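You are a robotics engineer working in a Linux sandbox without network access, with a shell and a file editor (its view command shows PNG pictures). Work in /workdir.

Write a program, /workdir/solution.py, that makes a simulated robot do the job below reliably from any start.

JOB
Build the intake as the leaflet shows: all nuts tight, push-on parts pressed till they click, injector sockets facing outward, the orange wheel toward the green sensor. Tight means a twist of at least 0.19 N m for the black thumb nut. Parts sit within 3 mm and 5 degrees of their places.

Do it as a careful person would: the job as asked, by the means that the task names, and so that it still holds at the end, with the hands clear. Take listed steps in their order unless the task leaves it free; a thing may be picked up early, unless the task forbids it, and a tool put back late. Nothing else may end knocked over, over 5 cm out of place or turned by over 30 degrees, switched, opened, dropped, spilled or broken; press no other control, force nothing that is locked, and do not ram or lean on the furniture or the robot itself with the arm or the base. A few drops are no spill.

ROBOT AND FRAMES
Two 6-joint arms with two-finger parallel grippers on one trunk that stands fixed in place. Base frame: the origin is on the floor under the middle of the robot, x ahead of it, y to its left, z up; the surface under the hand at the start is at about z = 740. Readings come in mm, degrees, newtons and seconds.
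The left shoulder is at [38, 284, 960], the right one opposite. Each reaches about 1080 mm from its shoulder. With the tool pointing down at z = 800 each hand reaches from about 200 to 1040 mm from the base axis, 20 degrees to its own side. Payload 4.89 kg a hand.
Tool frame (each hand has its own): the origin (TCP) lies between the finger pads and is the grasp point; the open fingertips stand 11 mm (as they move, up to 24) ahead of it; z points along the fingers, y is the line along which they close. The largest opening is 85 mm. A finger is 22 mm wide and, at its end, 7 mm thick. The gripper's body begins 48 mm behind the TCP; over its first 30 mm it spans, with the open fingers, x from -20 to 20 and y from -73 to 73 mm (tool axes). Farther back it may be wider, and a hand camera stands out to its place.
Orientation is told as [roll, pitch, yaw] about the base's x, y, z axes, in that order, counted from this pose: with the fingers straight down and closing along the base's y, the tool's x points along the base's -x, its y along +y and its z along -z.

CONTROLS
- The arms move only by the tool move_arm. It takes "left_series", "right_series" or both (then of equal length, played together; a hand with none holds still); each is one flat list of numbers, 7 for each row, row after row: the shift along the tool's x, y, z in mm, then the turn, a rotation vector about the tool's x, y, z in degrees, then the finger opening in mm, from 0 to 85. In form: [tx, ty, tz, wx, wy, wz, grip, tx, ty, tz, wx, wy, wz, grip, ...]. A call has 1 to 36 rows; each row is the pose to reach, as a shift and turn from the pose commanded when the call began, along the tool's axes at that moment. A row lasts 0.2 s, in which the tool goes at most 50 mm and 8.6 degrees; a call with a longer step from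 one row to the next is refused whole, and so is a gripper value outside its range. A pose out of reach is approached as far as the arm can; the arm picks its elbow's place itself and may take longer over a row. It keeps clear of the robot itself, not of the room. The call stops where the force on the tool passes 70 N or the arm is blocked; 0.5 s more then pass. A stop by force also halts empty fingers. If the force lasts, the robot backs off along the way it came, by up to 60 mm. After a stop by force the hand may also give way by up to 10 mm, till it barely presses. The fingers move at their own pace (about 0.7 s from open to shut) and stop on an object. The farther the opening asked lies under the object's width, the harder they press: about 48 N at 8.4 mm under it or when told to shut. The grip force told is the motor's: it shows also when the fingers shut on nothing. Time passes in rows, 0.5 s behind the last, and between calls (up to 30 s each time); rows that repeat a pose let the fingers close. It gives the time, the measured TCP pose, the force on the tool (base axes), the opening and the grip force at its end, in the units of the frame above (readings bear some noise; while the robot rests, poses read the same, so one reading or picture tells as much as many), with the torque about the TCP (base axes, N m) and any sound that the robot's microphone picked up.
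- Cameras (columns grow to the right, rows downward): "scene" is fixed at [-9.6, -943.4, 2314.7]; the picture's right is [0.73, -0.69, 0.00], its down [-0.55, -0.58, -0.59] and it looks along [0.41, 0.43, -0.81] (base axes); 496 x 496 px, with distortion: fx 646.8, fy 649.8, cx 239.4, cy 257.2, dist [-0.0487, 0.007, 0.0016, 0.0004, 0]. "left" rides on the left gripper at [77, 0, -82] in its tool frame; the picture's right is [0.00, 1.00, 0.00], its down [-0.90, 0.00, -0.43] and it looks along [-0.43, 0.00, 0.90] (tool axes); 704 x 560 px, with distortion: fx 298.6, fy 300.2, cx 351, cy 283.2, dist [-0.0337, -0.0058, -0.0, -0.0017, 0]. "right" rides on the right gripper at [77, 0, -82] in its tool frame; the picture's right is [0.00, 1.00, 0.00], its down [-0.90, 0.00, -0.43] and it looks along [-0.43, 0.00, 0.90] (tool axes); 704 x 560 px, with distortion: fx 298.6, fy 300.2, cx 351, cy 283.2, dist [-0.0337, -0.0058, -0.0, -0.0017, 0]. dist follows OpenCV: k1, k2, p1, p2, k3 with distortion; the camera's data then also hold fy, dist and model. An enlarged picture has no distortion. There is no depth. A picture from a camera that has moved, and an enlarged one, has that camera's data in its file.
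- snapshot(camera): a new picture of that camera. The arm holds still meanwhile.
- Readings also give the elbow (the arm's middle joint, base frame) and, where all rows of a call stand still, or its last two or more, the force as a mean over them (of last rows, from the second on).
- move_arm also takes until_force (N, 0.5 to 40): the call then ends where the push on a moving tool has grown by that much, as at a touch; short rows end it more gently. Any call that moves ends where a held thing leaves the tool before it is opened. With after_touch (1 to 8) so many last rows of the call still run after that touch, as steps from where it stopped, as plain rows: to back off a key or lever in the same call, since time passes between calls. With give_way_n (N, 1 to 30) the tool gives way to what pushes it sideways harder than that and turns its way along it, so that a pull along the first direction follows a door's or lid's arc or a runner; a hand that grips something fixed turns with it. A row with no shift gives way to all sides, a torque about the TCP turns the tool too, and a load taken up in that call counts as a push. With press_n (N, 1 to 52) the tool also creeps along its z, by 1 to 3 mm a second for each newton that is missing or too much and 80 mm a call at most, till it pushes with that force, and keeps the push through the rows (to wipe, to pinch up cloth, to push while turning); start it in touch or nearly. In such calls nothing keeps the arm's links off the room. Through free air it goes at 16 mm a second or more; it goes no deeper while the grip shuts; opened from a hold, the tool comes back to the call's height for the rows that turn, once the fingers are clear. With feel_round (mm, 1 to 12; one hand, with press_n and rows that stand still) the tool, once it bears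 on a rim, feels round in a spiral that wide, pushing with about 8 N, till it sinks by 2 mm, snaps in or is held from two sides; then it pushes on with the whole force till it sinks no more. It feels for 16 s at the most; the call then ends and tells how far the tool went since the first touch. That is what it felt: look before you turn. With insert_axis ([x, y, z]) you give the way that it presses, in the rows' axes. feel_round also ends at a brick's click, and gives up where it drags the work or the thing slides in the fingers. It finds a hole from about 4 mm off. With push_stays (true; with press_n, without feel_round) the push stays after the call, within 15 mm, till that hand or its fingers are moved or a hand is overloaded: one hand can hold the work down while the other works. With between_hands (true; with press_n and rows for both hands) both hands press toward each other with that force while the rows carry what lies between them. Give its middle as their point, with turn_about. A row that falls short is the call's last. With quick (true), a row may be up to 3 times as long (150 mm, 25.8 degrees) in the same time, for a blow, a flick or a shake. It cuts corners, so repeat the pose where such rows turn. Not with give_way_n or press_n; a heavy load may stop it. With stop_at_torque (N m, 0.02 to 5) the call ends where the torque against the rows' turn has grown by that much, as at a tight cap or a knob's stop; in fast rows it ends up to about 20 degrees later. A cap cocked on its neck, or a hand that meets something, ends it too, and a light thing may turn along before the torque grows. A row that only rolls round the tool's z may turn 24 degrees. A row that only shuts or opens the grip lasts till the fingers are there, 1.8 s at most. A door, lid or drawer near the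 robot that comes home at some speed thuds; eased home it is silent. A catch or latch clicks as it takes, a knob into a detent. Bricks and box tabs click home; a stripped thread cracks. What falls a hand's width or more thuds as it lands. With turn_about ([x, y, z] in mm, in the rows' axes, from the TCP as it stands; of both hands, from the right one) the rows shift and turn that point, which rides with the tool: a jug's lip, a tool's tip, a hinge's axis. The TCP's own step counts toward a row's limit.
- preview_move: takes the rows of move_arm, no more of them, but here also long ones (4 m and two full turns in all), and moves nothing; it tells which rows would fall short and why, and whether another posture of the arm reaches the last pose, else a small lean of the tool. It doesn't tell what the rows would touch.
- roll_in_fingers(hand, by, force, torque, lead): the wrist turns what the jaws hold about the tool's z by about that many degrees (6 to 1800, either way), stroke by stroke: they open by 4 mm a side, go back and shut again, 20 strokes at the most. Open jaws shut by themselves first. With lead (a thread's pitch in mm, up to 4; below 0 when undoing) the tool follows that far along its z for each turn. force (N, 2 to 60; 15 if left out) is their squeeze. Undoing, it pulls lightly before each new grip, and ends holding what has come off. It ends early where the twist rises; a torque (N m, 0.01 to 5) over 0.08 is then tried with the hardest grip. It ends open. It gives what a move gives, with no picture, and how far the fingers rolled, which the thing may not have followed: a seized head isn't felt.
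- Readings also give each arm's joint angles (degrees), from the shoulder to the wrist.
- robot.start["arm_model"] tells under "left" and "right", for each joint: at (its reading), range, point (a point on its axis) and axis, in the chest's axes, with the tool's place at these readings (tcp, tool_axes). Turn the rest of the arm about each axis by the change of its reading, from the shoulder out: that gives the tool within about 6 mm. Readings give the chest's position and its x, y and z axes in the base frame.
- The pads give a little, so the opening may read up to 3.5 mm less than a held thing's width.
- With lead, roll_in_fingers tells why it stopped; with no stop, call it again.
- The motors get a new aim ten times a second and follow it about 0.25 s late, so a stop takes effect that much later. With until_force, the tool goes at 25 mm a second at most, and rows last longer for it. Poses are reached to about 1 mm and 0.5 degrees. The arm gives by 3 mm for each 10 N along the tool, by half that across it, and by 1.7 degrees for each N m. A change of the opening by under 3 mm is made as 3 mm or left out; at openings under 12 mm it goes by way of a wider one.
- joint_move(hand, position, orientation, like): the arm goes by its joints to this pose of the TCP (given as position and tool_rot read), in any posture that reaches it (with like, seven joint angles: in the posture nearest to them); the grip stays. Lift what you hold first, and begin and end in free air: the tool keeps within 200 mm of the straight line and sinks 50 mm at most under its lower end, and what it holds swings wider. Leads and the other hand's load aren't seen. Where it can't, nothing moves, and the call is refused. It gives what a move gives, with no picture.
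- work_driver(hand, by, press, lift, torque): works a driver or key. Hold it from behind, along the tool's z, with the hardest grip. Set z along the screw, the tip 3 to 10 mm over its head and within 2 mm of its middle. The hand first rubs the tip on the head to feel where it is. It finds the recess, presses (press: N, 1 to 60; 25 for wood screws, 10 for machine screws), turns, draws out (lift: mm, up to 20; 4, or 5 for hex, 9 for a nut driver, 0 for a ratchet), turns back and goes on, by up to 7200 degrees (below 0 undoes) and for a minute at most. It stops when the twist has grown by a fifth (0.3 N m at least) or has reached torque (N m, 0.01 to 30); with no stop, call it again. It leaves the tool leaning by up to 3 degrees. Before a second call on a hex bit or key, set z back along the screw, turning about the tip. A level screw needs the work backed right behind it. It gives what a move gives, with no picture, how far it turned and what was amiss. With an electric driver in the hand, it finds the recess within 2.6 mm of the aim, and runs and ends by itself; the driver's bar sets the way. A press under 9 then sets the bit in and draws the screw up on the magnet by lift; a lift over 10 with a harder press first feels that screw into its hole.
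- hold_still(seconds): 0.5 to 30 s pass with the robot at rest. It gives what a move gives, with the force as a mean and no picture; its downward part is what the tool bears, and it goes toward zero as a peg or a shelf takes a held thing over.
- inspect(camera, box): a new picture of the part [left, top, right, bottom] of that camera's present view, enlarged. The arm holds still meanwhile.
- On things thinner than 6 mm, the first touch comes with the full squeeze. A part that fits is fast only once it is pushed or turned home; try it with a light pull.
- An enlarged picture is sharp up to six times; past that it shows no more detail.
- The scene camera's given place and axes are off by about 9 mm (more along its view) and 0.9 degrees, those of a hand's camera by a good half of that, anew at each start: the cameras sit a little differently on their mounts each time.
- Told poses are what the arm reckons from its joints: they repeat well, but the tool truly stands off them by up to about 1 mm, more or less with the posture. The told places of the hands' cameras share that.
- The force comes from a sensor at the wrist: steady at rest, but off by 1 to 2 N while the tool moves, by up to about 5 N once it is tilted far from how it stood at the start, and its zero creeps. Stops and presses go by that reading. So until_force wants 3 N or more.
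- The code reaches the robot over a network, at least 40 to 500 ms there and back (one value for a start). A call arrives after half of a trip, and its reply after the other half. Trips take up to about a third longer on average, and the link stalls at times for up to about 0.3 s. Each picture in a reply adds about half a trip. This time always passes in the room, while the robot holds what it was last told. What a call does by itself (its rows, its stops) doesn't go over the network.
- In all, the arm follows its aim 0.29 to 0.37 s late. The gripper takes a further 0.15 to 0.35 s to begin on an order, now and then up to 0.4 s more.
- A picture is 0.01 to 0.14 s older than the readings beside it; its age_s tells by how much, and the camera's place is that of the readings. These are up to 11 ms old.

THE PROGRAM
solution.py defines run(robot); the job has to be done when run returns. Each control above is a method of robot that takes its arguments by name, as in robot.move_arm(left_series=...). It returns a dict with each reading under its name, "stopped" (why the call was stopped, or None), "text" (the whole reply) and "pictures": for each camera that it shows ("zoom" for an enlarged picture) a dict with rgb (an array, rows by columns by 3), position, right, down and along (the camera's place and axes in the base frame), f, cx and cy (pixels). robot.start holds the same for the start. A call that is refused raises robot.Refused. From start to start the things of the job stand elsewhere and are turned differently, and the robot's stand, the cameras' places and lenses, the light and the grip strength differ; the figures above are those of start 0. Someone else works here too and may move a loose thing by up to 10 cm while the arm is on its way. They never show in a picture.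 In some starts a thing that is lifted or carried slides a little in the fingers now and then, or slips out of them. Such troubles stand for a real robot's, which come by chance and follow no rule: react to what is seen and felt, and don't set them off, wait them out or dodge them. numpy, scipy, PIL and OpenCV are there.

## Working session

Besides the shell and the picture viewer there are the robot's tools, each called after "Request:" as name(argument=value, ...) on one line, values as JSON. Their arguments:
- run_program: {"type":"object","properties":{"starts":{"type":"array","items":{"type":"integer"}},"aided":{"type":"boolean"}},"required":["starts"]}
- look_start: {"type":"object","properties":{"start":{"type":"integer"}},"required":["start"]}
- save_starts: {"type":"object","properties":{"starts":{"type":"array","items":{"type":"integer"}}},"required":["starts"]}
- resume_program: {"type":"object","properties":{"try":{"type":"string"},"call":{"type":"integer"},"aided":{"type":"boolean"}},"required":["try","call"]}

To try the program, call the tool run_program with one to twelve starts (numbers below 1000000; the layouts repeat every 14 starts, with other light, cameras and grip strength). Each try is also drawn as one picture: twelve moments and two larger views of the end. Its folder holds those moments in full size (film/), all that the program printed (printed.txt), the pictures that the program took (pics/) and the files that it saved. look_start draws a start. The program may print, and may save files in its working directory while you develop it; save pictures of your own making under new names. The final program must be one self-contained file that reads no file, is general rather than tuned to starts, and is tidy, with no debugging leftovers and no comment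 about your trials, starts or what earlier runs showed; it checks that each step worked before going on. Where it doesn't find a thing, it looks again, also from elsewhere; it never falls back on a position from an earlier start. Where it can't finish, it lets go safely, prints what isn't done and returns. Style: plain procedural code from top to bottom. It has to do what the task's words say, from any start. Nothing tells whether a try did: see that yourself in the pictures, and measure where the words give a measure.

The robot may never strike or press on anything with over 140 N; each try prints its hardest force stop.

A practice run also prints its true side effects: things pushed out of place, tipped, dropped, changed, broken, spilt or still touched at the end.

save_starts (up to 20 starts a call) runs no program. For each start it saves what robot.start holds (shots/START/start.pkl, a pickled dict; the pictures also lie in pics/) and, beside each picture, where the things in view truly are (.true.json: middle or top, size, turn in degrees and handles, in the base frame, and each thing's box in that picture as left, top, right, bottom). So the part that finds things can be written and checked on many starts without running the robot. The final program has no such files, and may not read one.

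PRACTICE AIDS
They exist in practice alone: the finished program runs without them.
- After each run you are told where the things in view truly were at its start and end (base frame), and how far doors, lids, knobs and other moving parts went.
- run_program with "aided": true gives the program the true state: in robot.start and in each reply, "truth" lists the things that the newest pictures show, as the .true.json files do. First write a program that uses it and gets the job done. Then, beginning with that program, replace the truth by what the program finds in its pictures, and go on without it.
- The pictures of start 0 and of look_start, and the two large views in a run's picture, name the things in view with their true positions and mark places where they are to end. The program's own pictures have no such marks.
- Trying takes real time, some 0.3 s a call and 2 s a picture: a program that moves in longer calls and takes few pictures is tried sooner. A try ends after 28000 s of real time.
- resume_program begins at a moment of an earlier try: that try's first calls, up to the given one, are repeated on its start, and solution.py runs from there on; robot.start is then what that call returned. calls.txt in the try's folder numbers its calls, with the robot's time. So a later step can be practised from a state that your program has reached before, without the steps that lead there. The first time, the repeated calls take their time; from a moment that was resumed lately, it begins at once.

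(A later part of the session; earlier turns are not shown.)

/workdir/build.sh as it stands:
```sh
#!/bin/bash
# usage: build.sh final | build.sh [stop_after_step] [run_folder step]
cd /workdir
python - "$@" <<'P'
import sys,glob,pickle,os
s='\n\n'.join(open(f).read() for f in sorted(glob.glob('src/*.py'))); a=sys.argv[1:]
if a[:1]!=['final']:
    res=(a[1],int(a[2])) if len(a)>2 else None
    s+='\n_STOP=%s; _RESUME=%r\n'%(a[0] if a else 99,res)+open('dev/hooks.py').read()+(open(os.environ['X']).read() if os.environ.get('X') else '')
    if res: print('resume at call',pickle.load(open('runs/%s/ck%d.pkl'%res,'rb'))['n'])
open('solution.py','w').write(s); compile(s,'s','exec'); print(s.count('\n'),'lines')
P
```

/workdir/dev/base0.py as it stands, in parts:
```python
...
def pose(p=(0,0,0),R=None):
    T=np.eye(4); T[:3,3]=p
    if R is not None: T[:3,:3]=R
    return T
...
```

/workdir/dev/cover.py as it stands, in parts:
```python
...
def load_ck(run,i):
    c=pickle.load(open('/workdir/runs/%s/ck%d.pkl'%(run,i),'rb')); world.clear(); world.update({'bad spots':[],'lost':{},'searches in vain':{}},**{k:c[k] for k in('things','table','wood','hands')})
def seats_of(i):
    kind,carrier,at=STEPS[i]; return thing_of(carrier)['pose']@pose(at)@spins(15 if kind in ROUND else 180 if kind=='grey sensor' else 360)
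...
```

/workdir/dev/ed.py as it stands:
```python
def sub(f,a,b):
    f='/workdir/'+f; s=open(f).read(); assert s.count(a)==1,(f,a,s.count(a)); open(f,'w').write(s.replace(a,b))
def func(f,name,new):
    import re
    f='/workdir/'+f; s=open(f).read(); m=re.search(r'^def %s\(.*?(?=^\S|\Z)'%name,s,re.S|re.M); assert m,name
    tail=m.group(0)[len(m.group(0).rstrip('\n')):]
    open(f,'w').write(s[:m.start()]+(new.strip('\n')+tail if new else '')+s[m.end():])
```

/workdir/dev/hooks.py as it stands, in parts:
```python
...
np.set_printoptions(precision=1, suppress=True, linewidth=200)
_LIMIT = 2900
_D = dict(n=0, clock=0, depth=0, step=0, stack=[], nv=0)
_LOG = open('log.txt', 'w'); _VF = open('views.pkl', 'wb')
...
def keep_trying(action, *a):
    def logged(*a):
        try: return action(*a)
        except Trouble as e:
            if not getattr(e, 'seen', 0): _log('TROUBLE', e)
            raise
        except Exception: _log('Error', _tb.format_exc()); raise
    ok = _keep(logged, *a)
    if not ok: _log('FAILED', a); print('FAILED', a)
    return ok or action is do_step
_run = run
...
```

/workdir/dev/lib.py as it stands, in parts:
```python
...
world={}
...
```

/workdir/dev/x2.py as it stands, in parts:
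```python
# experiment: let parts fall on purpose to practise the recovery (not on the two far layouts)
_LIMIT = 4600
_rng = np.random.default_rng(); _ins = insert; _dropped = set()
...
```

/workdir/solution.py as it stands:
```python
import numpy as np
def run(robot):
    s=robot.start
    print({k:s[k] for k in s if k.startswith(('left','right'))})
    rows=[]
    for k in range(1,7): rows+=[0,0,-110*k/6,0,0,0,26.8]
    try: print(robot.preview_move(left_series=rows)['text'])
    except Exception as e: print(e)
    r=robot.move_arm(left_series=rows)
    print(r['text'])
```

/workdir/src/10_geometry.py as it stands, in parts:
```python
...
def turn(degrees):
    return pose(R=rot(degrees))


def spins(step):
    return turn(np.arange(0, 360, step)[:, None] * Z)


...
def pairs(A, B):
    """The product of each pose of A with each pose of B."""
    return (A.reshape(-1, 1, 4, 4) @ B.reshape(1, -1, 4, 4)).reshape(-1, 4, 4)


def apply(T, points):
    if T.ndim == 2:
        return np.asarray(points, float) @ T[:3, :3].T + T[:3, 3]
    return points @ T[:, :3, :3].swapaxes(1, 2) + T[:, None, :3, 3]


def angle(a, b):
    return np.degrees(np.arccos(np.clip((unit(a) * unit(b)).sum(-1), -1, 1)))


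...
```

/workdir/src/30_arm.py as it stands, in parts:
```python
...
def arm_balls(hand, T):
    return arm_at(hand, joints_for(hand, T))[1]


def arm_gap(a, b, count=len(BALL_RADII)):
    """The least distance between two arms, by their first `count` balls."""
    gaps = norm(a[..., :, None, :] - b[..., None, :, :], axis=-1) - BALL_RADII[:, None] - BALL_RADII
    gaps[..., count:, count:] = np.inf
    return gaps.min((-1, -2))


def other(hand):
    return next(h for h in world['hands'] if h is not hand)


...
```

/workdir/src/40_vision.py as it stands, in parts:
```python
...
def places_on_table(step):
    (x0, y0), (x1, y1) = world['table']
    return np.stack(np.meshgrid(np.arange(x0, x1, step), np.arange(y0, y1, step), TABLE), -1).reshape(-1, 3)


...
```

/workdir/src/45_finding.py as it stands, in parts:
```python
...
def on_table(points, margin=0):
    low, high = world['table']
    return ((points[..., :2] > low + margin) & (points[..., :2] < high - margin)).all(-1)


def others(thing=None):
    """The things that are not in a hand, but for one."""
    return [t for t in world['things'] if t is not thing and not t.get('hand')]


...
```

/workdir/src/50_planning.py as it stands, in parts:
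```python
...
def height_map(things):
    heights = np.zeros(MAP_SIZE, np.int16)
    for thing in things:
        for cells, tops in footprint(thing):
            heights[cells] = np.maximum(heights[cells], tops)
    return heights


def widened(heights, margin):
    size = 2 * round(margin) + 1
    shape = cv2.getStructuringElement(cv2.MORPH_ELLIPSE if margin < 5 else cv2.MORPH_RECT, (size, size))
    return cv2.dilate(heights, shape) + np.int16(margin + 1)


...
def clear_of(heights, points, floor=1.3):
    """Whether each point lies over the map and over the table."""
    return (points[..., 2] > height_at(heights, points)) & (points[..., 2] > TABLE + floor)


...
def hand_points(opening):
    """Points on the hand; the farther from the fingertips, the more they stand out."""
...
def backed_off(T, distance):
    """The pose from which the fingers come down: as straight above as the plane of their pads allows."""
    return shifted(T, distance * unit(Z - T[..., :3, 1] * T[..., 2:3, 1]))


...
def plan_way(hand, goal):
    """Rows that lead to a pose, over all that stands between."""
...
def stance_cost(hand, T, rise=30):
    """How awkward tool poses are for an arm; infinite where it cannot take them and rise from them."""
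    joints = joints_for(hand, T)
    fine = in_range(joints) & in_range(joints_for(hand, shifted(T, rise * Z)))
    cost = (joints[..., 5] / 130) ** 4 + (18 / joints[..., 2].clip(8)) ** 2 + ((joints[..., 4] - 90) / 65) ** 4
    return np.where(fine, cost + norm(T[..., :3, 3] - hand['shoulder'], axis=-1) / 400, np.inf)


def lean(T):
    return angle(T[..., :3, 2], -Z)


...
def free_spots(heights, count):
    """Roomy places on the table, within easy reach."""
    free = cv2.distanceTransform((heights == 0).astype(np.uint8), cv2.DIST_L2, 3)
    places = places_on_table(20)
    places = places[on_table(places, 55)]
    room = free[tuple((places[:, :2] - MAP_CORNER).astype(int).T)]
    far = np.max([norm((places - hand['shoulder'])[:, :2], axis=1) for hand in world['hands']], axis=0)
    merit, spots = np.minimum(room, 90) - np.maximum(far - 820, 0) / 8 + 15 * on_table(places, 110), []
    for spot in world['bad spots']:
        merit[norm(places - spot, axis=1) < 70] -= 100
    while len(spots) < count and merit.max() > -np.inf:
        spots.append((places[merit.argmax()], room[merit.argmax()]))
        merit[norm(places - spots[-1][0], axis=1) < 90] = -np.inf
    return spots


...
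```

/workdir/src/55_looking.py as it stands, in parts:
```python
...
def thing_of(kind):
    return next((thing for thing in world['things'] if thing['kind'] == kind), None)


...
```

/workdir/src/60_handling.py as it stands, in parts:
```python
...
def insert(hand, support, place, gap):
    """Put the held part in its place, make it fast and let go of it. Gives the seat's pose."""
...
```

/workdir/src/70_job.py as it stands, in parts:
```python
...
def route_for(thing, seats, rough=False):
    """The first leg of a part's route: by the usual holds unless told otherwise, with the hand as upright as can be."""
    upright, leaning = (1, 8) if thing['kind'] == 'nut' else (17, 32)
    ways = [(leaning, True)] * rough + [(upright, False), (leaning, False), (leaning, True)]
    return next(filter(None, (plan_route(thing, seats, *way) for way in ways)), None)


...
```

```bash
cd /workdir && python - <<'P'
import sys; sys.path.insert(0,'dev')
from ed import *
func('src/50_planning.py','meeting','''def from_shoulders(places):
    return np.max([norm((places - hand['shoulder'])[:, :2], axis=1) for hand in world['hands']], axis=0)


def meeting(giver, A, B):
    """A pose over the table at which two hands can hold a part by the holds A and B, and draw back; None if none."""
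    places = places_on_table(65)
    places = places[np.argsort(from_shoulders(places) + 1000 * ~on_table(places, 120))[:5]]
    turns = pairs(np.concatenate([[np.eye(4)], pairs(spins(45), turn(np.outer((30, 60, 90), X)))]), spins(15))
    poses = pairs(pose(np.vstack([places + 140 * Z, places + 230 * Z])), turns)
    stances = [(hand, np.array([poses @ G, poses @ G @ pose(-110 * Z)])) for hand, G in ((giver, A), (other(giver), B))]
    cost = poses[:, 2, 3] / 100 - 4 * poses[:, 2, 2]
    cost += sum(stance_cost(hand, T).sum(0) + (lean(T[0]) / 90) ** 4 for hand, T in stances)
    heights, tall = (widened(height_map(others()), margin) for margin in (35, 80))
    for i in np.argsort(cost)[:min(400, np.isfinite(cost).sum())]:
        a, b = (arm_balls(hand, T[:, i]) for hand, T in stances)
        if arm_gap(a[:, None], b, 8).min() > 75 and clear_of(tall, np.array([a, b])[:, :, :9], 80).all():
            if all(clear_of(heights, apply(T[:, i], hand_points(30)), 35).all() for _, T in stances):
                return poses[i]
    return None
''')
sub('src/50_planning.py','''    far = np.max([norm((places - hand['shoulder'])[:, :2], axis=1) for hand in world['hands']], axis=0)
    merit, spots = np.minimum(room, 90) - np.maximum(far - 820, 0) / 8 + 15 * on_table(places, 110), []''','''    merit, spots = np.minimum(room, 90) - np.maximum(from_shoulders(places) - 820, 0) / 8 + 15 * on_table(places, 110), []''')
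P
cat dev/cover.py
```

```text
# planner coverage: cover.py n_per_case [kind ...]
exec(open('/workdir/dev/lib.py').read())
STEP={'injector':3,'rail':4,'nut':12,'silver trumpet':7,'blue trumpet':8,'cover':11,'grey sensor':14,'green sensor':15,'restrictor':16,'throttle':17,'filter':18}
def load_ck(run,i):
    c=pickle.load(open('/workdir/runs/%s/ck%d.pkl'%(run,i),'rb')); world.clear(); world.update({'bad spots':[],'lost':{},'searches in vain':{}},**{k:c[k] for k in('things','table','wood','hands')})
def seats_of(i):
    kind,carrier,at=STEPS[i]; return thing_of(carrier)['pose']@pose(at)@spins(15 if kind in ROUND else 180 if kind=='grey sensor' else 360)
def follow(thing,seats):
    out=''
    for _ in range(5):
        leg=route_for(thing,seats)
        if not leg: return out+'X'
        out+=leg['hand']['name'][0]+'*'*(not any(np.array_equal(leg['hold'],G) for G in holds(thing['kind'])[0]))+'H'*('second' in leg)
        if leg['last']: return out
        thing['pose']=leg['goal']
    return out+'?'
if __name__=='__main__':
  rng=np.random.default_rng(1); runs=['017_start%d'%s for s in (22,26,28,15,24,21,27)]; STEP['injector']=2
  for kind in sys.argv[2:] or STEP:
    for r,rest in zip(RESTS.get(kind,[UPRIGHT]),model(kind)['rests']):
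        res=[]; t0=time.process_time()
        for k in range(int(sys.argv[1])):
            i=STEP[kind]+(k%2)*(kind=='nut'); load_ck(runs[k%len(runs)],i)
            thing=[t for t in world['things'] if t['kind']==kind and t['loose']][0]; c=centre_of(thing)*[1,1,0]+TABLE*Z
            while 1:
                T=pose(c+np.r_[rng.uniform(-100,100,2),0],rot(rng.uniform(0,360)*Z))@rest
                if overlap(kind,T,others(thing))<0 and on_table(T[:3,3],30) and clear_of(height_map(others(thing)),apply(T,model(kind)['skin'])+Z,0).all(): break
            thing['pose']=T; s=follow(thing,seats_of(i)); res.append(s+(str(T[:2,3].round()) if 'X' in s else ''))
        print(kind,r,' '.join(res),'%.1fs'%((time.process_time()-t0)/len(res)),flush=True)
```

```bash
cd /workdir && cat > dev/t_meet.py <<'P'
exec(open('/workdir/dev/cover.py').read().split("if __name__")[0])
seen={}
for f in sorted(glob.glob('/workdir/runs/0*/ck0.pkl')): seen[int(f.split('start')[1].split('/')[0])%14]=f.split('/')[-2]
for n in sorted(seen):
    load_ck(seen[n],0); out=[]; t0=time.process_time(); b=thing_of('base')['pose'][:3,3]
    for t in [t for t in world['things'] if t['kind']=='injector']:
        leg=route_for(t,seats_of(1))
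        if not leg or 'second' not in leg: out.append('-' if leg else 'X'); continue
        g=leg['hand']; k=other(g); P=meeting(g,leg['hold'],leg['second']['hold']); A,B=P@leg['hold'],P@leg['second']['hold']
        keep=[h['aim'] for h in world['hands']]
        k['aim']=pose([440,560*k['side'],TABLE+330],DOWN); g.update(aim=backed_off(t['pose']@leg['hold'],25),held=t,hold=inv(leg['hold']),opening=17); t['hand']=g['name']
        w1=plan_way(g,A); g['aim']=A; k['opening']=28; w2=plan_way(k,B@pose(-110*Z)); g['held']=None; k['aim']=B; g['aim']=A@pose(-110*Z); w3=plan_way(g,pose([440,560*g['side'],TABLE+330],DOWN)); t['hand']=None
        for h,a in zip(world['hands'],keep): h['aim']=a
        out.append('%s%s t%.0f l%.0f/%.0f %s'%(g['name'][0],(P[:3,3]-b).round().astype(int),angle(P[:3,2],Z),lean(A),lean(B),[w and len(w) for w in (w1,w2,w3)]))
    print(n,' '.join(out),'%.1f'%(time.process_time()-t0),flush=True)
P
python dev/t_meet.py
```

```text
0 l[-178   67  140] t30 l64/30 [19, 20, 24] l[-178   67  140] t30 l64/30 [30, 17, 24] l[-178  262  140] t30 l60/30 [12, 20, 16] l[-178  262  140] t30 l50/30 [18, 20, 16] 3.3
1 r[-178  200  140] t30 l69/30 [28, 15, 20] - l[-178   70  140] t30 l82/30 [37, 20, 25] l[-178  265  140] t30 l60/30 [15, 20, 16] 2.3
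2 l[-178   70  140] t30 l67/30 [28, 17, 25] l[-178  265  140] t60 l30/60 [8, 21, 17] - l[-178  265  140] t30 l61/30 [15, 22, 16] 3.4
3 l[-181   66  140] t30 l67/30 [34, 16, 23] l[-181   66  140] t30 l67/30 [31, 16, 23] l[-181  196  140] t30 l61/30 [18, 19, 16] l[-181  196  140] t30 l60/30 [23, 19, 15] 2.2
4 l[-177  -65  140] t30 l64/30 [35, 17, 23] l[-177  130  140] t30 l61/30 [13, 20, 15] l[-177  130  140] t30 l60/30 [27, 20, 14] l[-177  130  140] t30 l61/30 [23, 20, 15] 2.2
5 l[-177  -62  140] t60 l62/60 [20, 19, 16] l[-177 -257  140] t30 l72/30 [38, 16, 25] l[-177 -257  140] t30 l64/30 [41, 16, 24] l[-177 -257  140] t30 l64/30 [35, 16, 24] 2.1
6 l[-181   65  140] t30 l64/30 [25, 17, 24] l[-181   65  140] t30 l64/30 [32, 17, 24] l[-181  260  140] t30 l60/30 [14, 20, 17] l[-181  260  140] t30 l60/30 [13, 21, 16] 2.2
7 l[-177  200  140] t30 l70/30 [18, 21, 14] - l[-177    5  140] t30 l74/30 [32, 17, 23] l[-177    5  140] t60 l62/60 [27, 19, 22] 3.0
8 l[-179   65  140] t30 l67/30 [18, 16, 23] l[-179  195  140] t30 l60/30 [19, 19, 15] l[-179    0  140] t30 l64/30 [35, 16, 24] l[-179    0  140] t30 l74/30 [33, 16, 25] 2.7
9 l[-178 -130  140] t30 l64/30 [29, 17, 24] l[-178 -130  140] t30 l67/30 [30, 17, 24] l[-178   65  140] t30 l70/30 [24, 21, 16] l[-178   65  140] t30 l60/30 [24, 21, 17] 2.1
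10 l[-178  -65  140] t30 l67/30 [30, 17, 24] l[-178  -65  140] t30 l64/30 [24, 17, 23] l[-178  130  140] t30 l60/30 [15, 22, 15] l[-178  -65  230] t30 l88/30 [29, 17, 26] 2.4
11 - l[-177  -64  140] t30 l67/30 [26, 17, 26] l[-177  -64  140] t30 l62/30 [39, 17, 21] l[-177  -64  140] t30 l64/30 [36, 17, 22] 2.6
12 l[-178    4  140] t30 l76/30 [23, 18, 24] l[-178  199  140] t30 l70/30 [19, 21, 14] l[-178  199  140] t30 l60/30 [17, 21, 14] l[-178  199  140] t30 l60/30 [17, 21, 13] 2.5
13 - l[-182  200  140] t30 l60/30 [11, 22, 15] l[-182  200  140] t30 l60/30 [15, 21, 16] l[-182  200  140] t30 l60/30 [18, 23, 15] 4.3
```

```bash
cd /workdir && python - <<'P'
import sys; sys.path.insert(0,'dev')
from ed import *
sub('dev/hooks.py',"return ok or action is do_step","return ok or (_GO_ON and action is do_step)")
sub('dev/hooks.py',"_LIMIT = 2900\n","""_LIMIT = 3600; _GO_ON = False; _print = print; _said = []
def print(*a, **k):
    if 'file' in k: return _print(*a, **k)
    if a[0] != 'Trouble:' or (str(a[1]) not in _said and len(_said) < 6): _print(*a, **k)
    if a[0] == 'Trouble:' and str(a[1]) not in _said: _said.append(str(a[1]))
""")
sub('dev/x2.py',"_LIMIT = 4600","_LIMIT = 4600; _GO_ON = True")
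P
./build.sh 2
```

```text
2073 lines
```

Request:
run_program(starts=[45,47])

```text
start 45: the program ran to its end; ended at 355 s after 161 calls; force stops 0; side effects: none; picture: runs/022_start45/film.png
truly, at the start (base frame, mm): red fuel rail middle [724.0, 132.0, 754.0], turned 165.0 degrees; carbon plenum cover middle [549.0, -146.0, 769.0], turned -84.0 degrees; short silver trumpet middle [754.0, -648.0, 758.0], turned -88.0 degrees; long blue trumpet middle [840.0, -415.0, 767.0], turned 134.0 degrees; long blue trumpet middle [559.0, -555.0, 767.0], turned 72.0 degrees; short silver trumpet middle [599.0, -374.0, 758.0], turned -88.0 degrees; fuel injector middle [949.0, 273.0, 748.0], turned -52.0 degrees; fuel injector middle [545.0, 339.0, 748.0], turned -159.0 degrees; fuel injector middle [783.0, 365.0, 748.0], turned 90.0 degrees; fuel injector middle [795.0, 295.0, 748.0], turned 101.0 degrees; black thumb nut middle [509.0, 83.0, 747.0], turned -38.0 degrees; black thumb nut middle [720.0, 311.0, 747.0], turned -149.0 degrees; black thumb nut middle [530.0, 216.0, 747.0], turned -175.0 degrees; black thumb nut middle [491.0, 286.0, 747.0], turned 134.0 degrees; grey pressure sensor middle [491.0, -432.0, 750.0], turned -132.0 degrees; green temperature sensor middle [676.0, -500.0, 749.0], turned -153.0 degrees
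truly, at the end (base frame, mm): red fuel rail middle [724.0, 132.0, 754.0], turned 165.0 degrees; carbon plenum cover middle [549.0, -146.0, 769.0], turned -84.0 degrees; short silver trumpet middle [754.0, -648.0, 758.0], turned -88.0 degrees; long blue trumpet middle [840.0, -415.0, 767.0], turned 134.0 degrees; short silver trumpet middle [599.0, -374.0, 758.0], turned -88.0 degrees; fuel injector middle [949.0, 273.0, 748.0], turned -52.0 degrees; fuel injector middle [675.0, -152.0, 782.0], turned -90.0 degrees; fuel injector middle [675.0, -24.0, 782.0], turned -90.0 degrees; fuel injector middle [675.0, -88.0, 782.0], turned -90.0 degrees; black thumb nut middle [509.0, 83.0, 747.0], turned -38.0 degrees; black thumb nut middle [720.0, 311.0, 747.0], turned -149.0 degrees; black thumb nut middle [530.0, 216.0, 747.0], turned -175.0 degrees; black thumb nut middle [491.0, 286.0, 747.0], turned 134.0 degrees; grey pressure sensor middle [491.0, -432.0, 750.0], turned -132.0 degrees; white restrictor middle [798.0, -329.0, 764.0], turned -176.0 degrees; throttle body middle [693.0, -414.0, 758.0], turned 151.0 degrees

start 47: the program ran to its end; ended at 377 s after 163 calls; force stops 0; side effects: none; picture: runs/022_start47/film.png
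truly, at the start (base frame, mm): red fuel rail middle [665.0, 389.0, 754.0], turned 180.0 degrees; carbon plenum cover middle [532.0, 142.0, 769.0], turned -92.0 degrees; short silver trumpet middle [859.0, -109.0, 758.0], turned -91.0 degrees; long blue trumpet middle [875.0, 67.0, 767.0], turned -77.0 degrees; long blue trumpet middle [590.0, -375.0, 767.0], turned -86.0 degrees; short silver trumpet middle [712.0, -269.0, 758.0], turned -71.0 degrees; fuel injector middle [569.0, 467.0, 748.0], turned 60.0 degrees; fuel injector middle [819.0, 336.0, 748.0], turned 13.0 degrees; fuel injector middle [579.0, 563.0, 748.0], turned 149.0 degrees; black thumb nut middle [854.0, 258.0, 747.0], turned 141.0 degrees; black thumb nut middle [616.0, 251.0, 747.0], turned 113.0 degrees; black thumb nut middle [624.0, 141.0, 747.0], turned 143.0 degrees; black thumb nut middle [846.0, 563.0, 747.0], turned -167.0 degrees; grey pressure sensor middle [605.0, -275.0, 750.0], turned -44.0 degrees; green temperature sensor middle [540.0, -144.0, 749.0], turned 61.0 degrees; white restrictor middle [801.0, -393.0, 764.0], turned -124.0 degrees
truly, at the end (base frame, mm): red fuel rail middle [665.0, 389.0, 754.0], turned 180.0 degrees; carbon plenum cover middle [532.0, 142.0, 769.0], turned -92.0 degrees; short silver trumpet middle [859.0, -109.0, 758.0], turned -91.0 degrees; long blue trumpet middle [875.0, 67.0, 767.0], turned -77.0 degrees; short silver trumpet middle [712.0, -269.0, 758.0], turned -71.0 degrees; fuel injector middle [675.0, 226.0, 782.0], turned -90.0 degrees; fuel injector middle [834.0, 179.0, 748.0], turned -35.0 degrees; fuel injector middle [675.0, 98.0, 782.0], turned -89.0 degrees; fuel injector middle [675.0, 162.0, 782.0], turned -90.0 degrees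; black thumb nut middle [854.0, 258.0, 747.0], turned 141.0 degrees; black thumb nut middle [616.0, 251.0, 747.0], turned 113.0 degrees; black thumb nut middle [624.0, 141.0, 747.0], turned 143.0 degrees; black thumb nut middle [846.0, 563.0, 747.0], turned -167.0 degrees; green temperature sensor middle [540.0, -144.0, 749.0], turned 61.0 degrees; throttle body middle [626.0, -157.0, 758.0], turned -134.0 degrees; red air filter middle [763.0, -147.0, 767.0], turned 60.0 degrees
```

```bash
cd /workdir && ./build.sh 99; rm -rf runs/0{08,09,10,11,12,13,14}_*/pics runs/01[5-9]_*/pics runs/020_*/pics; df -h /workdir | tail -1
```

```text
2073 lines
/dev/vda        252G  2.3G   79G   3% /
```

Request:
run_program(starts=[42,43,44,46,48,49,50,51,52,53])

```text
start 42: the program ran to its end; ended at 2092 s after 710 calls; force stops 0; side effects: none; picture: runs/023_start42/film.png
truly, at the start (base frame, mm): red fuel rail middle [731.0, 72.0, 754.0], turned 174.0 degrees; carbon plenum cover middle [572.0, -169.0, 769.0], turned -86.0 degrees; short silver trumpet middle [592.0, -531.0, 758.0], turned -136.0 degrees; long blue trumpet middle [890.0, -217.0, 767.0], turned 80.0 degrees; long blue trumpet middle [785.0, -599.0, 767.0], turned 171.0 degrees; short silver trumpet middle [729.0, -381.0, 758.0], turned 158.0 degrees; fuel injector middle [807.0, 349.0, 748.0], turned 69.0 degrees; fuel injector middle [626.0, 191.0, 748.0], turned -109.0 degrees; fuel injector middle [948.0, 189.0, 748.0], turned -108.0 degrees; fuel injector middle [665.0, -113.0, 750.0], turned 148.0 degrees; black thumb nut middle [535.0, 140.0, 747.0], turned -81.0 degrees; black thumb nut middle [723.0, 295.0, 747.0], turned -29.0 degrees; black thumb nut middle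 [795.0, 252.0, 747.0], turned 17.0 degrees; black thumb nut middle [600.0, 318.0, 747.0], turned -80.0 degrees; grey pressure sensor middle [588.0, -404.0, 750.0], turned -29.0 degrees; green temperature sensor middle [736.0, -658.0, 749.0], turned 163.0 degrees
truly, at the end (base frame, mm): red fuel rail middle [716.0, -178.0, 813.0], turned -90.0 degrees; carbon plenum cover middle [807.0, -169.0, 831.0], turned -90.0 degrees; fuel injector middle [725.0, -266.0, 782.0], turned -90.0 degrees; fuel injector middle [725.0, -74.0, 782.0], turned -90.0 degrees; fuel injector middle [725.0, -138.0, 782.0], turned -89.0 degrees; fuel injector middle [725.0, -202.0, 782.0], turned -90.0 degrees; black thumb nut middle [702.0, -234.0, 834.0], turned -31.0 degrees; black thumb nut middle [792.0, -2.0, 813.0], turned 55.0 degrees; black thumb nut middle [792.0, -338.0, 813.0], turned 46.0 degrees; black thumb nut middle [702.0, -106.0, 834.0], turned -12.0 degrees; grey pressure sensor middle [807.0, -87.0, 860.0], turned 90.0 degrees; green temperature sensor middle [807.0, -251.0, 860.0], turned -32.0 degrees; white restrictor middle [807.0, -169.0, 881.0], turned -144.0 degrees; throttle body middle [807.0, -174.0, 920.0], turned -90.0 degrees; red air filter middle [807.0, -169.0, 955.0], turned -132.0 degrees
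Trouble: the injector is no longer at its place
The intake is built.

start 43: the program ran to its end; ended at 1783 s after 660 calls; force stops 0; side effects: none; picture: runs/023_start43/film.png
truly, at the start (base frame, mm): red fuel rail middle [807.0, 74.0, 754.0], turned 7.0 degrees; carbon plenum cover middle [579.0, -253.0, 769.0], turned -93.0 degrees; short silver trumpet middle [639.0, -639.0, 758.0], turned -1.0 degrees; long blue trumpet middle [904.0, -343.0, 767.0], turned 126.0 degrees; long blue trumpet middle [1025.0, -577.0, 767.0], turned -97.0 degrees; short silver trumpet middle [770.0, -412.0, 758.0], turned -144.0 degrees; fuel injector middle [832.0, 239.0, 748.0], turned -79.0 degrees; fuel injector middle [893.0, -106.0, 748.0], turned 108.0 degrees; fuel injector middle [665.0, -65.0, 750.0], turned -164.0 degrees; fuel injector middle [1007.0, 222.0, 748.0], turned 37.0 degrees; black thumb nut middle [770.0, 263.0, 747.0], turned -112.0 degrees; black thumb nut middle [686.0, 362.0, 747.0], turned -89.0 degrees; black thumb nut middle [628.0, 168.0, 747.0], turned 79.0 degrees; black thumb nut middle [611.0, 80.0, 747.0], turned 31.0 degrees; grey pressure sensor middle [858.0, -567.0, 750.0], turned 47.0 degrees; green temperature sensor middle [534.0, -601.0, 749.0], turned 146.0 degrees
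truly, at the end (base frame, mm): red fuel rail middle [716.0, -178.0, 813.0], turned -90.0 degrees; carbon plenum cover middle [807.0, -170.0, 831.0], turned -90.0 degrees; fuel injector middle [725.0, -74.0, 782.0], turned -90.0 degrees; fuel injector middle [725.0, -266.0, 782.0], turned -90.0 degrees; fuel injector middle [725.0, -138.0, 782.0], turned -90.0 degrees; fuel injector middle [725.0, -202.0, 782.0], turned -90.0 degrees; black thumb nut middle [792.0, -2.0, 813.0], turned -22.0 degrees; black thumb nut middle [792.0, -338.0, 813.0], turned -56.0 degrees; black thumb nut middle [702.0, -234.0, 834.0], turned 128.0 degrees; black thumb nut middle [702.0, -106.0, 834.0], turned 110.0 degrees; grey pressure sensor middle [807.0, -88.0, 860.0], turned 89.0 degrees; green temperature sensor middle [807.0, -252.0, 860.0], turned -45.0 degrees; white restrictor middle [807.0, -170.0, 881.0], turned -151.0 degrees; throttle body middle [807.0, -175.0, 920.0], turned -89.0 degrees; red air filter middle [807.0, -170.0, 955.0], turned 108.0 degrees
Trouble: the nut is no longer at its place
The intake is built.

start 44: the program ran to its end; ended at 2318 s after 701 calls; force stops 0; side effects: none; picture: runs/023_start44/film.png
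truly, at the start (base frame, mm): red fuel rail middle [830.0, 109.0, 754.0], turned -177.0 degrees; carbon plenum cover middle [717.0, -137.0, 769.0], turned -98.0 degrees; short silver trumpet middle [950.0, -711.0, 758.0], turned -126.0 degrees; long blue trumpet middle [890.0, -381.0, 767.0], turned 132.0 degrees; long blue trumpet middle [762.0, -397.0, 767.0], turned -117.0 degrees; short silver trumpet middle [923.0, -605.0, 758.0], turned 108.0 degrees; fuel injector middle [653.0, 142.0, 748.0], turned -95.0 degrees; fuel injector middle [936.0, 250.0, 748.0], turned -84.0 degrees; fuel injector middle [798.0, 339.0, 748.0], turned 22.0 degrees; fuel injector middle [1010.0, -23.0, 748.0], turned 70.0 degrees; black thumb nut middle [830.0, 262.0, 747.0], turned -84.0 degrees; black thumb nut middle [677.0, 216.0, 747.0], turned 42.0 degrees; black thumb nut middle [614.0, -101.0, 747.0], turned 147.0 degrees; black thumb nut middle [731.0, 207.0, 747.0], turned -161.0 degrees; grey pressure sensor middle [893.0, -484.0, 750.0], turned 30.0 degrees; green temperature sensor middle [852.0, -549.0, 749.0], turned 35.0 degrees
truly, at the end (base frame, mm): red fuel rail middle [816.0, -178.0, 813.0], turned -90.0 degrees; carbon plenum cover middle [907.0, -171.0, 831.0], turned -90.0 degrees; fuel injector middle [825.0, -202.0, 782.0], turned -90.0 degrees; fuel injector middle [825.0, -138.0, 782.0], turned -90.0 degrees; fuel injector middle [825.0, -74.0, 782.0], turned -90.0 degrees; fuel injector middle [825.0, -266.0, 782.0], turned -89.0 degrees; black thumb nut middle [892.0, -338.0, 813.0], turned -107.0 degrees; black thumb nut middle [802.0, -234.0, 834.0], turned 94.0 degrees; black thumb nut middle [802.0, -106.0, 834.0], turned -130.0 degrees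; black thumb nut middle [892.0, -2.0, 813.0], turned -37.0 degrees; grey pressure sensor middle [907.0, -89.0, 860.0], turned 90.0 degrees; green temperature sensor middle [907.0, -253.0, 860.0], turned -30.0 degrees; white restrictor middle [907.0, -171.0, 881.0], turned -19.0 degrees; throttle body middle [907.0, -176.0, 920.0], turned -90.0 degrees; red air filter middle [907.0, -171.0, 955.0], turned 125.0 degrees
The intake is built.

start 46: the program ran to its end; ended at 1916 s after 682 calls; force stops 0; side effects: none; picture: runs/023_start46/film.png
truly, at the start (base frame, mm): red fuel rail middle [665.0, 239.0, 754.0], turned 180.0 degrees; carbon plenum cover middle [546.0, -20.0, 769.0], turned -90.0 degrees; short silver trumpet middle [850.0, -310.0, 758.0], turned 95.0 degrees; long blue trumpet middle [844.0, -95.0, 767.0], turned -133.0 degrees; long blue trumpet middle [815.0, -430.0, 767.0], turned -79.0 degrees; short silver trumpet middle [588.0, -426.0, 758.0], turned 172.0 degrees; fuel injector middle [464.0, 291.0, 748.0], turned -66.0 degrees; fuel injector middle [564.0, 490.0, 748.0], turned 125.0 degrees; fuel injector middle [842.0, 459.0, 748.0], turned -105.0 degrees; fuel injector middle [902.0, 274.0, 748.0], turned -133.0 degrees; black thumb nut middle [512.0, 227.0, 747.0], turned -7.0 degrees; black thumb nut middle [687.0, 182.0, 747.0], turned 176.0 degrees; black thumb nut middle [550.0, 318.0, 747.0], turned -110.0 degrees; black thumb nut middle [718.0, 427.0, 747.0], turned 19.0 degrees; grey pressure sensor middle [609.0, -270.0, 750.0], turned 26.0 degrees; green temperature sensor middle [611.0, -319.0, 749.0], turned -155.0 degrees
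truly, at the end (base frame, mm): red fuel rail middle [667.0, -28.0, 813.0], turned -90.0 degrees; carbon plenum cover middle [758.0, -20.0, 831.0], turned -90.0 degrees; fuel injector middle [675.0, 76.0, 782.0], turned -90.0 degrees; fuel injector middle [675.0, -116.0, 782.0], turned -90.0 degrees; fuel injector middle [675.0, 12.0, 782.0], turned -90.0 degrees; fuel injector middle [675.0, -52.0, 782.0], turned -90.0 degrees; black thumb nut middle [652.0, 44.0, 834.0], turned 81.0 degrees; black thumb nut middle [742.0, -188.0, 813.0], turned 172.0 degrees; black thumb nut middle [652.0, -84.0, 834.0], turned -60.0 degrees; black thumb nut middle [742.0, 148.0, 813.0], turned 93.0 degrees; grey pressure sensor middle [758.0, 62.0, 860.0], turned 90.0 degrees; green temperature sensor middle [758.0, -102.0, 860.0], turned -41.0 degrees; white restrictor middle [758.0, -20.0, 881.0], turned -158.0 degrees; throttle body middle [758.0, -25.0, 920.0], turned -88.0 degrees; red air filter middle [758.0, -21.0, 955.0], turned -167.0 degrees
Trouble: the injector is no longer at its place
The intake is built.

start 48: the program ran to its end; ended at 2717 s after 1197 calls; force stops 0; side effects: none; picture: runs/023_start48/film.png
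truly, at the start (base frame, mm): red fuel rail middle [799.0, 106.0, 754.0], turned 176.0 degrees; carbon plenum cover middle [678.0, -137.0, 769.0], turned -86.0 degrees; short silver trumpet middle [952.0, -291.0, 758.0], turned 26.0 degrees; long blue trumpet middle [953.0, -507.0, 767.0], turned 28.0 degrees; long blue trumpet middle [729.0, -378.0, 767.0], turned -138.0 degrees; short silver trumpet middle [821.0, -395.0, 758.0], turned 97.0 degrees; fuel injector middle [618.0, 329.0, 748.0], turned 46.0 degrees; fuel injector middle [891.0, 328.0, 748.0], turned 124.0 degrees; fuel injector middle [790.0, 259.0, 748.0], turned -103.0 degrees; fuel injector middle [828.0, 31.0, 750.0], turned 18.0 degrees; black thumb nut middle [643.0, 186.0, 747.0], turned -84.0 degrees; black thumb nut middle [631.0, 92.0, 747.0], turned -52.0 degrees; black thumb nut middle [1049.0, 125.0, 747.0], turned -153.0 degrees; black thumb nut middle [711.0, 293.0, 747.0], turned 71.0 degrees; grey pressure sensor middle [756.0, -493.0, 750.0], turned -38.0 degrees; green temperature sensor middle [809.0, -486.0, 749.0], turned -134.0 degrees
truly, at the end (base frame, mm): red fuel rail middle [767.0, -178.0, 813.0], turned -90.0 degrees; carbon plenum cover middle [858.0, -170.0, 831.0], turned -90.0 degrees; fuel injector middle [775.0, -74.0, 782.0], turned -90.0 degrees; fuel injector middle [775.0, -202.0, 782.0], turned -91.0 degrees; fuel injector middle [775.0, -138.0, 782.0], turned -90.0 degrees; fuel injector middle [775.0, -266.0, 782.0], turned -90.0 degrees; black thumb nut middle [752.0, -234.0, 834.0], turned -39.0 degrees; black thumb nut middle [752.0, -106.0, 834.0], turned 17.0 degrees; black thumb nut middle [669.0, 81.0, 747.0], turned 168.0 degrees; black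 thumb nut middle [842.0, -2.0, 816.0], turned 26.0 degrees; grey pressure sensor middle [756.0, -493.0, 750.0], turned -38.0 degrees; green temperature sensor middle [809.0, -486.0, 749.0], turned -134.0 degrees; white restrictor middle [804.0, -672.0, 764.0], turned -158.0 degrees; throttle body middle [938.0, -406.0, 758.0], turned 38.0 degrees; red air filter middle [664.0, -482.0, 767.0], turned 139.0 degrees
Trouble: the nut did not come tight
Trouble: the nut slipped out
Trouble: the nut does not go in
Trouble: the nut is not where it seemed to be
FAILED ('nut', 'base', (-16, 168, 66))
Not done: nut, nut, grey sensor, green sensor, restrictor, throttle, filter

start 49: the program ran to its end; ended at 2006 s after 673 calls; force stops 0; side effects: none; picture: runs/023_start49/film.png
truly, at the start (base frame, mm): red fuel rail middle [691.0, 416.0, 754.0], turned -31.0 degrees; carbon plenum cover middle [603.0, -36.0, 769.0], turned 91.0 degrees; short silver trumpet middle [603.0, -525.0, 758.0], turned -98.0 degrees; long blue trumpet middle [682.0, -485.0, 767.0], turned 63.0 degrees; long blue trumpet middle [795.0, -578.0, 767.0], turned 139.0 degrees; short silver trumpet middle [712.0, -310.0, 758.0], turned -6.0 degrees; fuel injector middle [877.0, 59.0, 748.0], turned 173.0 degrees; fuel injector middle [927.0, 132.0, 748.0], turned 61.0 degrees; fuel injector middle [525.0, 317.0, 748.0], turned 35.0 degrees; fuel injector middle [848.0, 132.0, 748.0], turned -96.0 degrees; black thumb nut middle [730.0, 204.0, 747.0], turned 23.0 degrees; black thumb nut middle [646.0, 199.0, 747.0], turned 86.0 degrees; black thumb nut middle [959.0, 193.0, 747.0], turned 175.0 degrees; black thumb nut middle [591.0, 287.0, 747.0], turned 170.0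 degrees; grey pressure sensor middle [853.0, -390.0, 750.0], turned 16.0 degrees; green temperature sensor middle [539.0, -296.0, 749.0], turned -76.0 degrees
truly, at the end (base frame, mm): red fuel rail middle [716.0, -78.0, 813.0], turned -90.0 degrees; carbon plenum cover middle [808.0, -69.0, 831.0], turned -90.0 degrees; fuel injector middle [725.0, -166.0, 782.0], turned -89.0 degrees; fuel injector middle [725.0, -38.0, 782.0], turned -89.0 degrees; fuel injector middle [725.0, 26.0, 782.0], turned -90.0 degrees; fuel injector middle [725.0, -102.0, 782.0], turned -90.0 degrees; black thumb nut middle [792.0, 98.0, 813.0], turned 63.0 degrees; black thumb nut middle [702.0, -134.0, 834.0], turned 154.0 degrees; black thumb nut middle [792.0, -238.0, 813.0], turned -156.0 degrees; black thumb nut middle [702.0, -6.0, 834.0], turned -128.0 degrees; grey pressure sensor middle [808.0, 13.0, 860.0], turned 90.0 degrees; green temperature sensor middle [807.0, -151.0, 860.0], turned -180.0 degrees; white restrictor middle [808.0, -69.0, 881.0], turned -162.0 degrees; throttle body middle [807.0, -74.0, 920.0], turned -90.0 degrees; red air filter middle [808.0, -69.0, 955.0], turned 68.0 degrees
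The intake is built.

start 50: the program ran to its end; ended at 1792 s after 632 calls; force stops 0; side effects: none; picture: runs/023_start50/film.png
truly, at the start (base frame, mm): red fuel rail middle [645.0, 131.0, 754.0], turned 180.0 degrees; carbon plenum cover middle [572.0, -117.0, 769.0], turned -81.0 degrees; short silver trumpet middle [666.0, -564.0, 758.0], turned 20.0 degrees; long blue trumpet middle [905.0, -494.0, 767.0], turned -113.0 degrees; long blue trumpet middle [863.0, -261.0, 767.0], turned -84.0 degrees; short silver trumpet middle [491.0, -354.0, 758.0], turned -103.0 degrees; fuel injector middle [680.0, 400.0, 748.0], turned 128.0 degrees; fuel injector middle [842.0, 249.0, 748.0], turned 10.0 degrees; fuel injector middle [502.0, 228.0, 748.0], turned 85.0 degrees; fuel injector middle [848.0, 95.0, 748.0], turned -39.0 degrees; black thumb nut middle [730.0, 328.0, 747.0], turned -90.0 degrees; black thumb nut middle [585.0, 358.0, 747.0], turned 142.0 degrees; black thumb nut middle [841.0, 188.0, 747.0], turned -113.0 degrees; black thumb nut middle [574.0, 198.0, 747.0], turned 80.0 degrees; grey pressure sensor middle [921.0, -343.0, 750.0], turned -74.0 degrees; green temperature sensor middle [602.0, -497.0, 749.0], turned -112.0 degrees
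truly, at the end (base frame, mm): red fuel rail middle [666.0, -128.0, 813.0], turned -90.0 degrees; carbon plenum cover middle [757.0, -120.0, 831.0], turned -90.0 degrees; fuel injector middle [675.0, -88.0, 782.0], turned -90.0 degrees; fuel injector middle [675.0, -152.0, 782.0], turned -90.0 degrees; fuel injector middle [675.0, -24.0, 782.0], turned -90.0 degrees; fuel injector middle [675.0, -216.0, 782.0], turned -89.0 degrees; black thumb nut middle [742.0, 48.0, 813.0], turned -71.0 degrees; black thumb nut middle [652.0, -56.0, 834.0], turned -166.0 degrees; black thumb nut middle [742.0, -288.0, 813.0], turned -57.0 degrees; black thumb nut middle [652.0, -184.0, 834.0], turned 165.0 degrees; grey pressure sensor middle [757.0, -38.0, 860.0], turned -89.0 degrees; green temperature sensor middle [757.0, -202.0, 860.0], turned -35.0 degrees; white restrictor middle [758.0, -121.0, 881.0], turned -13.0 degrees; throttle body middle [758.0, -125.0, 920.0], turned -89.0 degrees; red air filter middle [757.0, -121.0, 955.0], turned 7.0 degrees
The intake is built.

start 51: the program ran to its end; ended at 1994 s after 667 calls; force stops 0; side effects: none; picture: runs/023_start51/film.png
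truly, at the start (base frame, mm): red fuel rail middle [1012.0, 448.0, 754.0], turned 61.0 degrees; carbon plenum cover middle [662.0, -3.0, 769.0], turned -92.0 degrees; short silver trumpet middle [870.0, -354.0, 758.0], turned 85.0 degrees; long blue trumpet middle [925.0, -171.0, 767.0], turned -55.0 degrees; long blue trumpet middle [806.0, -257.0, 767.0], turned 75.0 degrees; short silver trumpet middle [960.0, -386.0, 758.0], turned -4.0 degrees; fuel injector middle [575.0, 293.0, 748.0], turned 42.0 degrees; fuel injector middle [733.0, 503.0, 748.0], turned -159.0 degrees; fuel injector middle [791.0, 235.0, 750.0], turned 33.0 degrees; fuel injector middle [626.0, 528.0, 748.0], turned -23.0 degrees; black thumb nut middle [699.0, 413.0, 747.0], turned -97.0 degrees; black thumb nut middle [799.0, 294.0, 747.0], turned 96.0 degrees; black thumb nut middle [725.0, 272.0, 747.0], turned -167.0 degrees; black thumb nut middle [853.0, 446.0, 747.0], turned 111.0 degrees; grey pressure sensor middle [761.0, -503.0, 750.0], turned -100.0 degrees; green temperature sensor middle [583.0, -233.0, 749.0], turned 57.0 degrees
truly, at the end (base frame, mm): red fuel rail middle [766.0, 23.0, 813.0], turned -90.0 degrees; carbon plenum cover middle [858.0, 30.0, 831.0], turned -90.0 degrees; fuel injector middle [775.0, 126.0, 782.0], turned -90.0 degrees; fuel injector middle [775.0, -2.0, 782.0], turned -90.0 degrees; fuel injector middle [775.0, -66.0, 782.0], turned -90.0 degrees; fuel injector middle [775.0, 62.0, 782.0], turned -90.0 degrees; black thumb nut middle [752.0, 94.0, 834.0], turned -40.0 degrees; black thumb nut middle [842.0, 198.0, 813.0], turned -165.0 degrees; black thumb nut middle [752.0, -34.0, 834.0], turned -87.0 degrees; black thumb nut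 middle [842.0, -138.0, 813.0], turned 149.0 degrees; grey pressure sensor middle [858.0, 112.0, 860.0], turned -90.0 degrees; green temperature sensor middle [858.0, -52.0, 860.0], turned 10.0 degrees; white restrictor middle [858.0, 30.0, 881.0], turned -143.0 degrees; throttle body middle [858.0, 25.0, 920.0], turned -89.0 degrees; red air filter middle [858.0, 30.0, 955.0], turned 148.0 degrees
The intake is built.

start 52: the program ran to its end; ended at 1916 s after 745 calls; force stops 0; side effects: none; picture: runs/023_start52/film.png
truly, at the start (base frame, mm): red fuel rail middle [700.0, 248.0, 754.0], turned 178.0 degrees; carbon plenum cover middle [669.0, -57.0, 769.0], turned -91.0 degrees; short silver trumpet middle [950.0, -24.0, 758.0], turned 126.0 degrees; long blue trumpet middle [1007.0, -300.0, 767.0], turned 52.0 degrees; long blue trumpet middle [757.0, -334.0, 767.0], turned 157.0 degrees; short silver trumpet middle [961.0, -170.0, 758.0], turned -92.0 degrees; fuel injector middle [906.0, 226.0, 748.0], turned 122.0 degrees; fuel injector middle [669.0, 175.0, 748.0], turned 20.0 degrees; fuel injector middle [986.0, 296.0, 748.0], turned 95.0 degrees; fuel injector middle [650.0, 319.0, 748.0], turned -51.0 degrees; black thumb nut middle [785.0, 427.0, 747.0], turned 133.0 degrees; black thumb nut middle [636.0, 400.0, 747.0], turned -81.0 degrees; black thumb nut middle [898.0, 374.0, 747.0], turned 24.0 degrees; black thumb nut middle [709.0, 443.0, 747.0], turned -179.0 degrees; grey pressure sensor middle [801.0, -407.0, 750.0], turned -72.0 degrees; green temperature sensor middle [929.0, -288.0, 749.0], turned 166.0 degrees
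truly, at the end (base frame, mm): red fuel rail middle [766.0, -28.0, 813.0], turned -90.0 degrees; carbon plenum cover middle [857.0, -20.0, 831.0], turned -90.0 degrees; fuel injector middle [775.0, -52.0, 782.0], turned -90.0 degrees; fuel injector middle [775.0, -116.0, 782.0], turned -89.0 degrees; fuel injector middle [775.0, 76.0, 782.0], turned -90.0 degrees; fuel injector middle [775.0, 12.0, 782.0], turned -90.0 degrees; black thumb nut middle [842.0, 148.0, 813.0], turned 166.0 degrees; black thumb nut middle [752.0, 44.0, 834.0], turned -31.0 degrees; black thumb nut middle [842.0, -188.0, 813.0], turned 1.0 degrees; black thumb nut middle [752.0, -84.0, 834.0], turned -117.0 degrees; grey pressure sensor middle [857.0, 62.0, 860.0], turned 90.0 degrees; green temperature sensor middle [857.0, -102.0, 860.0], turned -54.0 degrees; white restrictor middle [857.0, -20.0, 881.0], turned -88.0 degrees; throttle body middle [857.0, -25.0, 920.0], turned -89.0 degrees; red air filter middle [857.0, -20.0, 955.0], turned 34.0 degrees
Trouble: the injector is no longer at its place
Trouble: the filter did not click
The intake is built.

start 53: the program ran to its end; ended at 1160 s after 399 calls; force stops 0; side effects: none; picture: runs/023_start53/film.png
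truly, at the start (base frame, mm): red fuel rail middle [605.0, 293.0, 754.0], turned -178.0 degrees; carbon plenum cover middle [429.0, 44.0, 769.0], turned -87.0 degrees; short silver trumpet middle [744.0, -63.0, 758.0], turned 179.0 degrees; long blue trumpet middle [485.0, -375.0, 767.0], turned 173.0 degrees; long blue trumpet middle [730.0, -248.0, 767.0], turned 106.0 degrees; short silver trumpet middle [786.0, -360.0, 758.0], turned 114.0 degrees; fuel injector middle [402.0, 316.0, 748.0], turned 71.0 degrees; fuel injector middle [583.0, 464.0, 748.0], turned 124.0 degrees; fuel injector middle [725.0, 142.0, 748.0], turned 178.0 degrees; fuel injector middle [689.0, 479.0, 748.0], turned 51.0 degrees; black thumb nut middle [525.0, 209.0, 747.0], turned 162.0 degrees; black thumb nut middle [391.0, 393.0, 747.0], turned 15.0 degrees; black thumb nut middle [860.0, 269.0, 747.0], turned 166.0 degrees; black thumb nut middle [500.0, 431.0, 747.0], turned 159.0 degrees; grey pressure sensor middle [517.0, 21.0, 750.0], turned -86.0 degrees; green temperature sensor middle [520.0, -89.0, 749.0], turned -33.0 degrees
truly, at the end (base frame, mm): red fuel rail middle [566.0, 22.0, 813.0], turned -90.0 degrees; carbon plenum cover middle [429.0, 44.0, 769.0], turned -87.0 degrees; short silver trumpet middle [658.0, 126.0, 796.0], turned 153.0 degrees; long blue trumpet middle [397.0, -402.0, 763.0], turned 126.0 degrees; long blue trumpet middle [658.0, 62.0, 805.0], turned 134.0 degrees; short silver trumpet middle [786.0, -360.0, 758.0], turned 114.0 degrees; fuel injector middle [575.0, 62.0, 782.0], turned -90.0 degrees; fuel injector middle [575.0, -2.0, 782.0], turned -90.0 degrees; fuel injector middle [575.0, -66.0, 782.0], turned -90.0 degrees;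 fuel injector middle [575.0, 126.0, 782.0], turned -90.0 degrees; black thumb nut middle [525.0, 209.0, 747.0], turned 162.0 degrees; black thumb nut middle [552.0, 94.0, 834.0], turned 70.0 degrees; black thumb nut middle [860.0, 269.0, 747.0], turned 166.0 degrees; black thumb nut middle [552.0, -34.0, 834.0], turned -156.0 degrees; grey pressure sensor middle [517.0, 21.0, 750.0], turned -86.0 degrees; green temperature sensor middle [520.0, -89.0, 749.0], turned -33.0 degrees
Trouble: the injector slipped out
Trouble: the blue trumpet slipped out
Trouble: the left arm did not get through: None
FAILED ('blue trumpet', 'base', (0, -32, 38.5))
Not done: blue trumpet, silver trumpet, cover, nut, nut, grey sensor, green sensor, restrictor, throttle, filter
```

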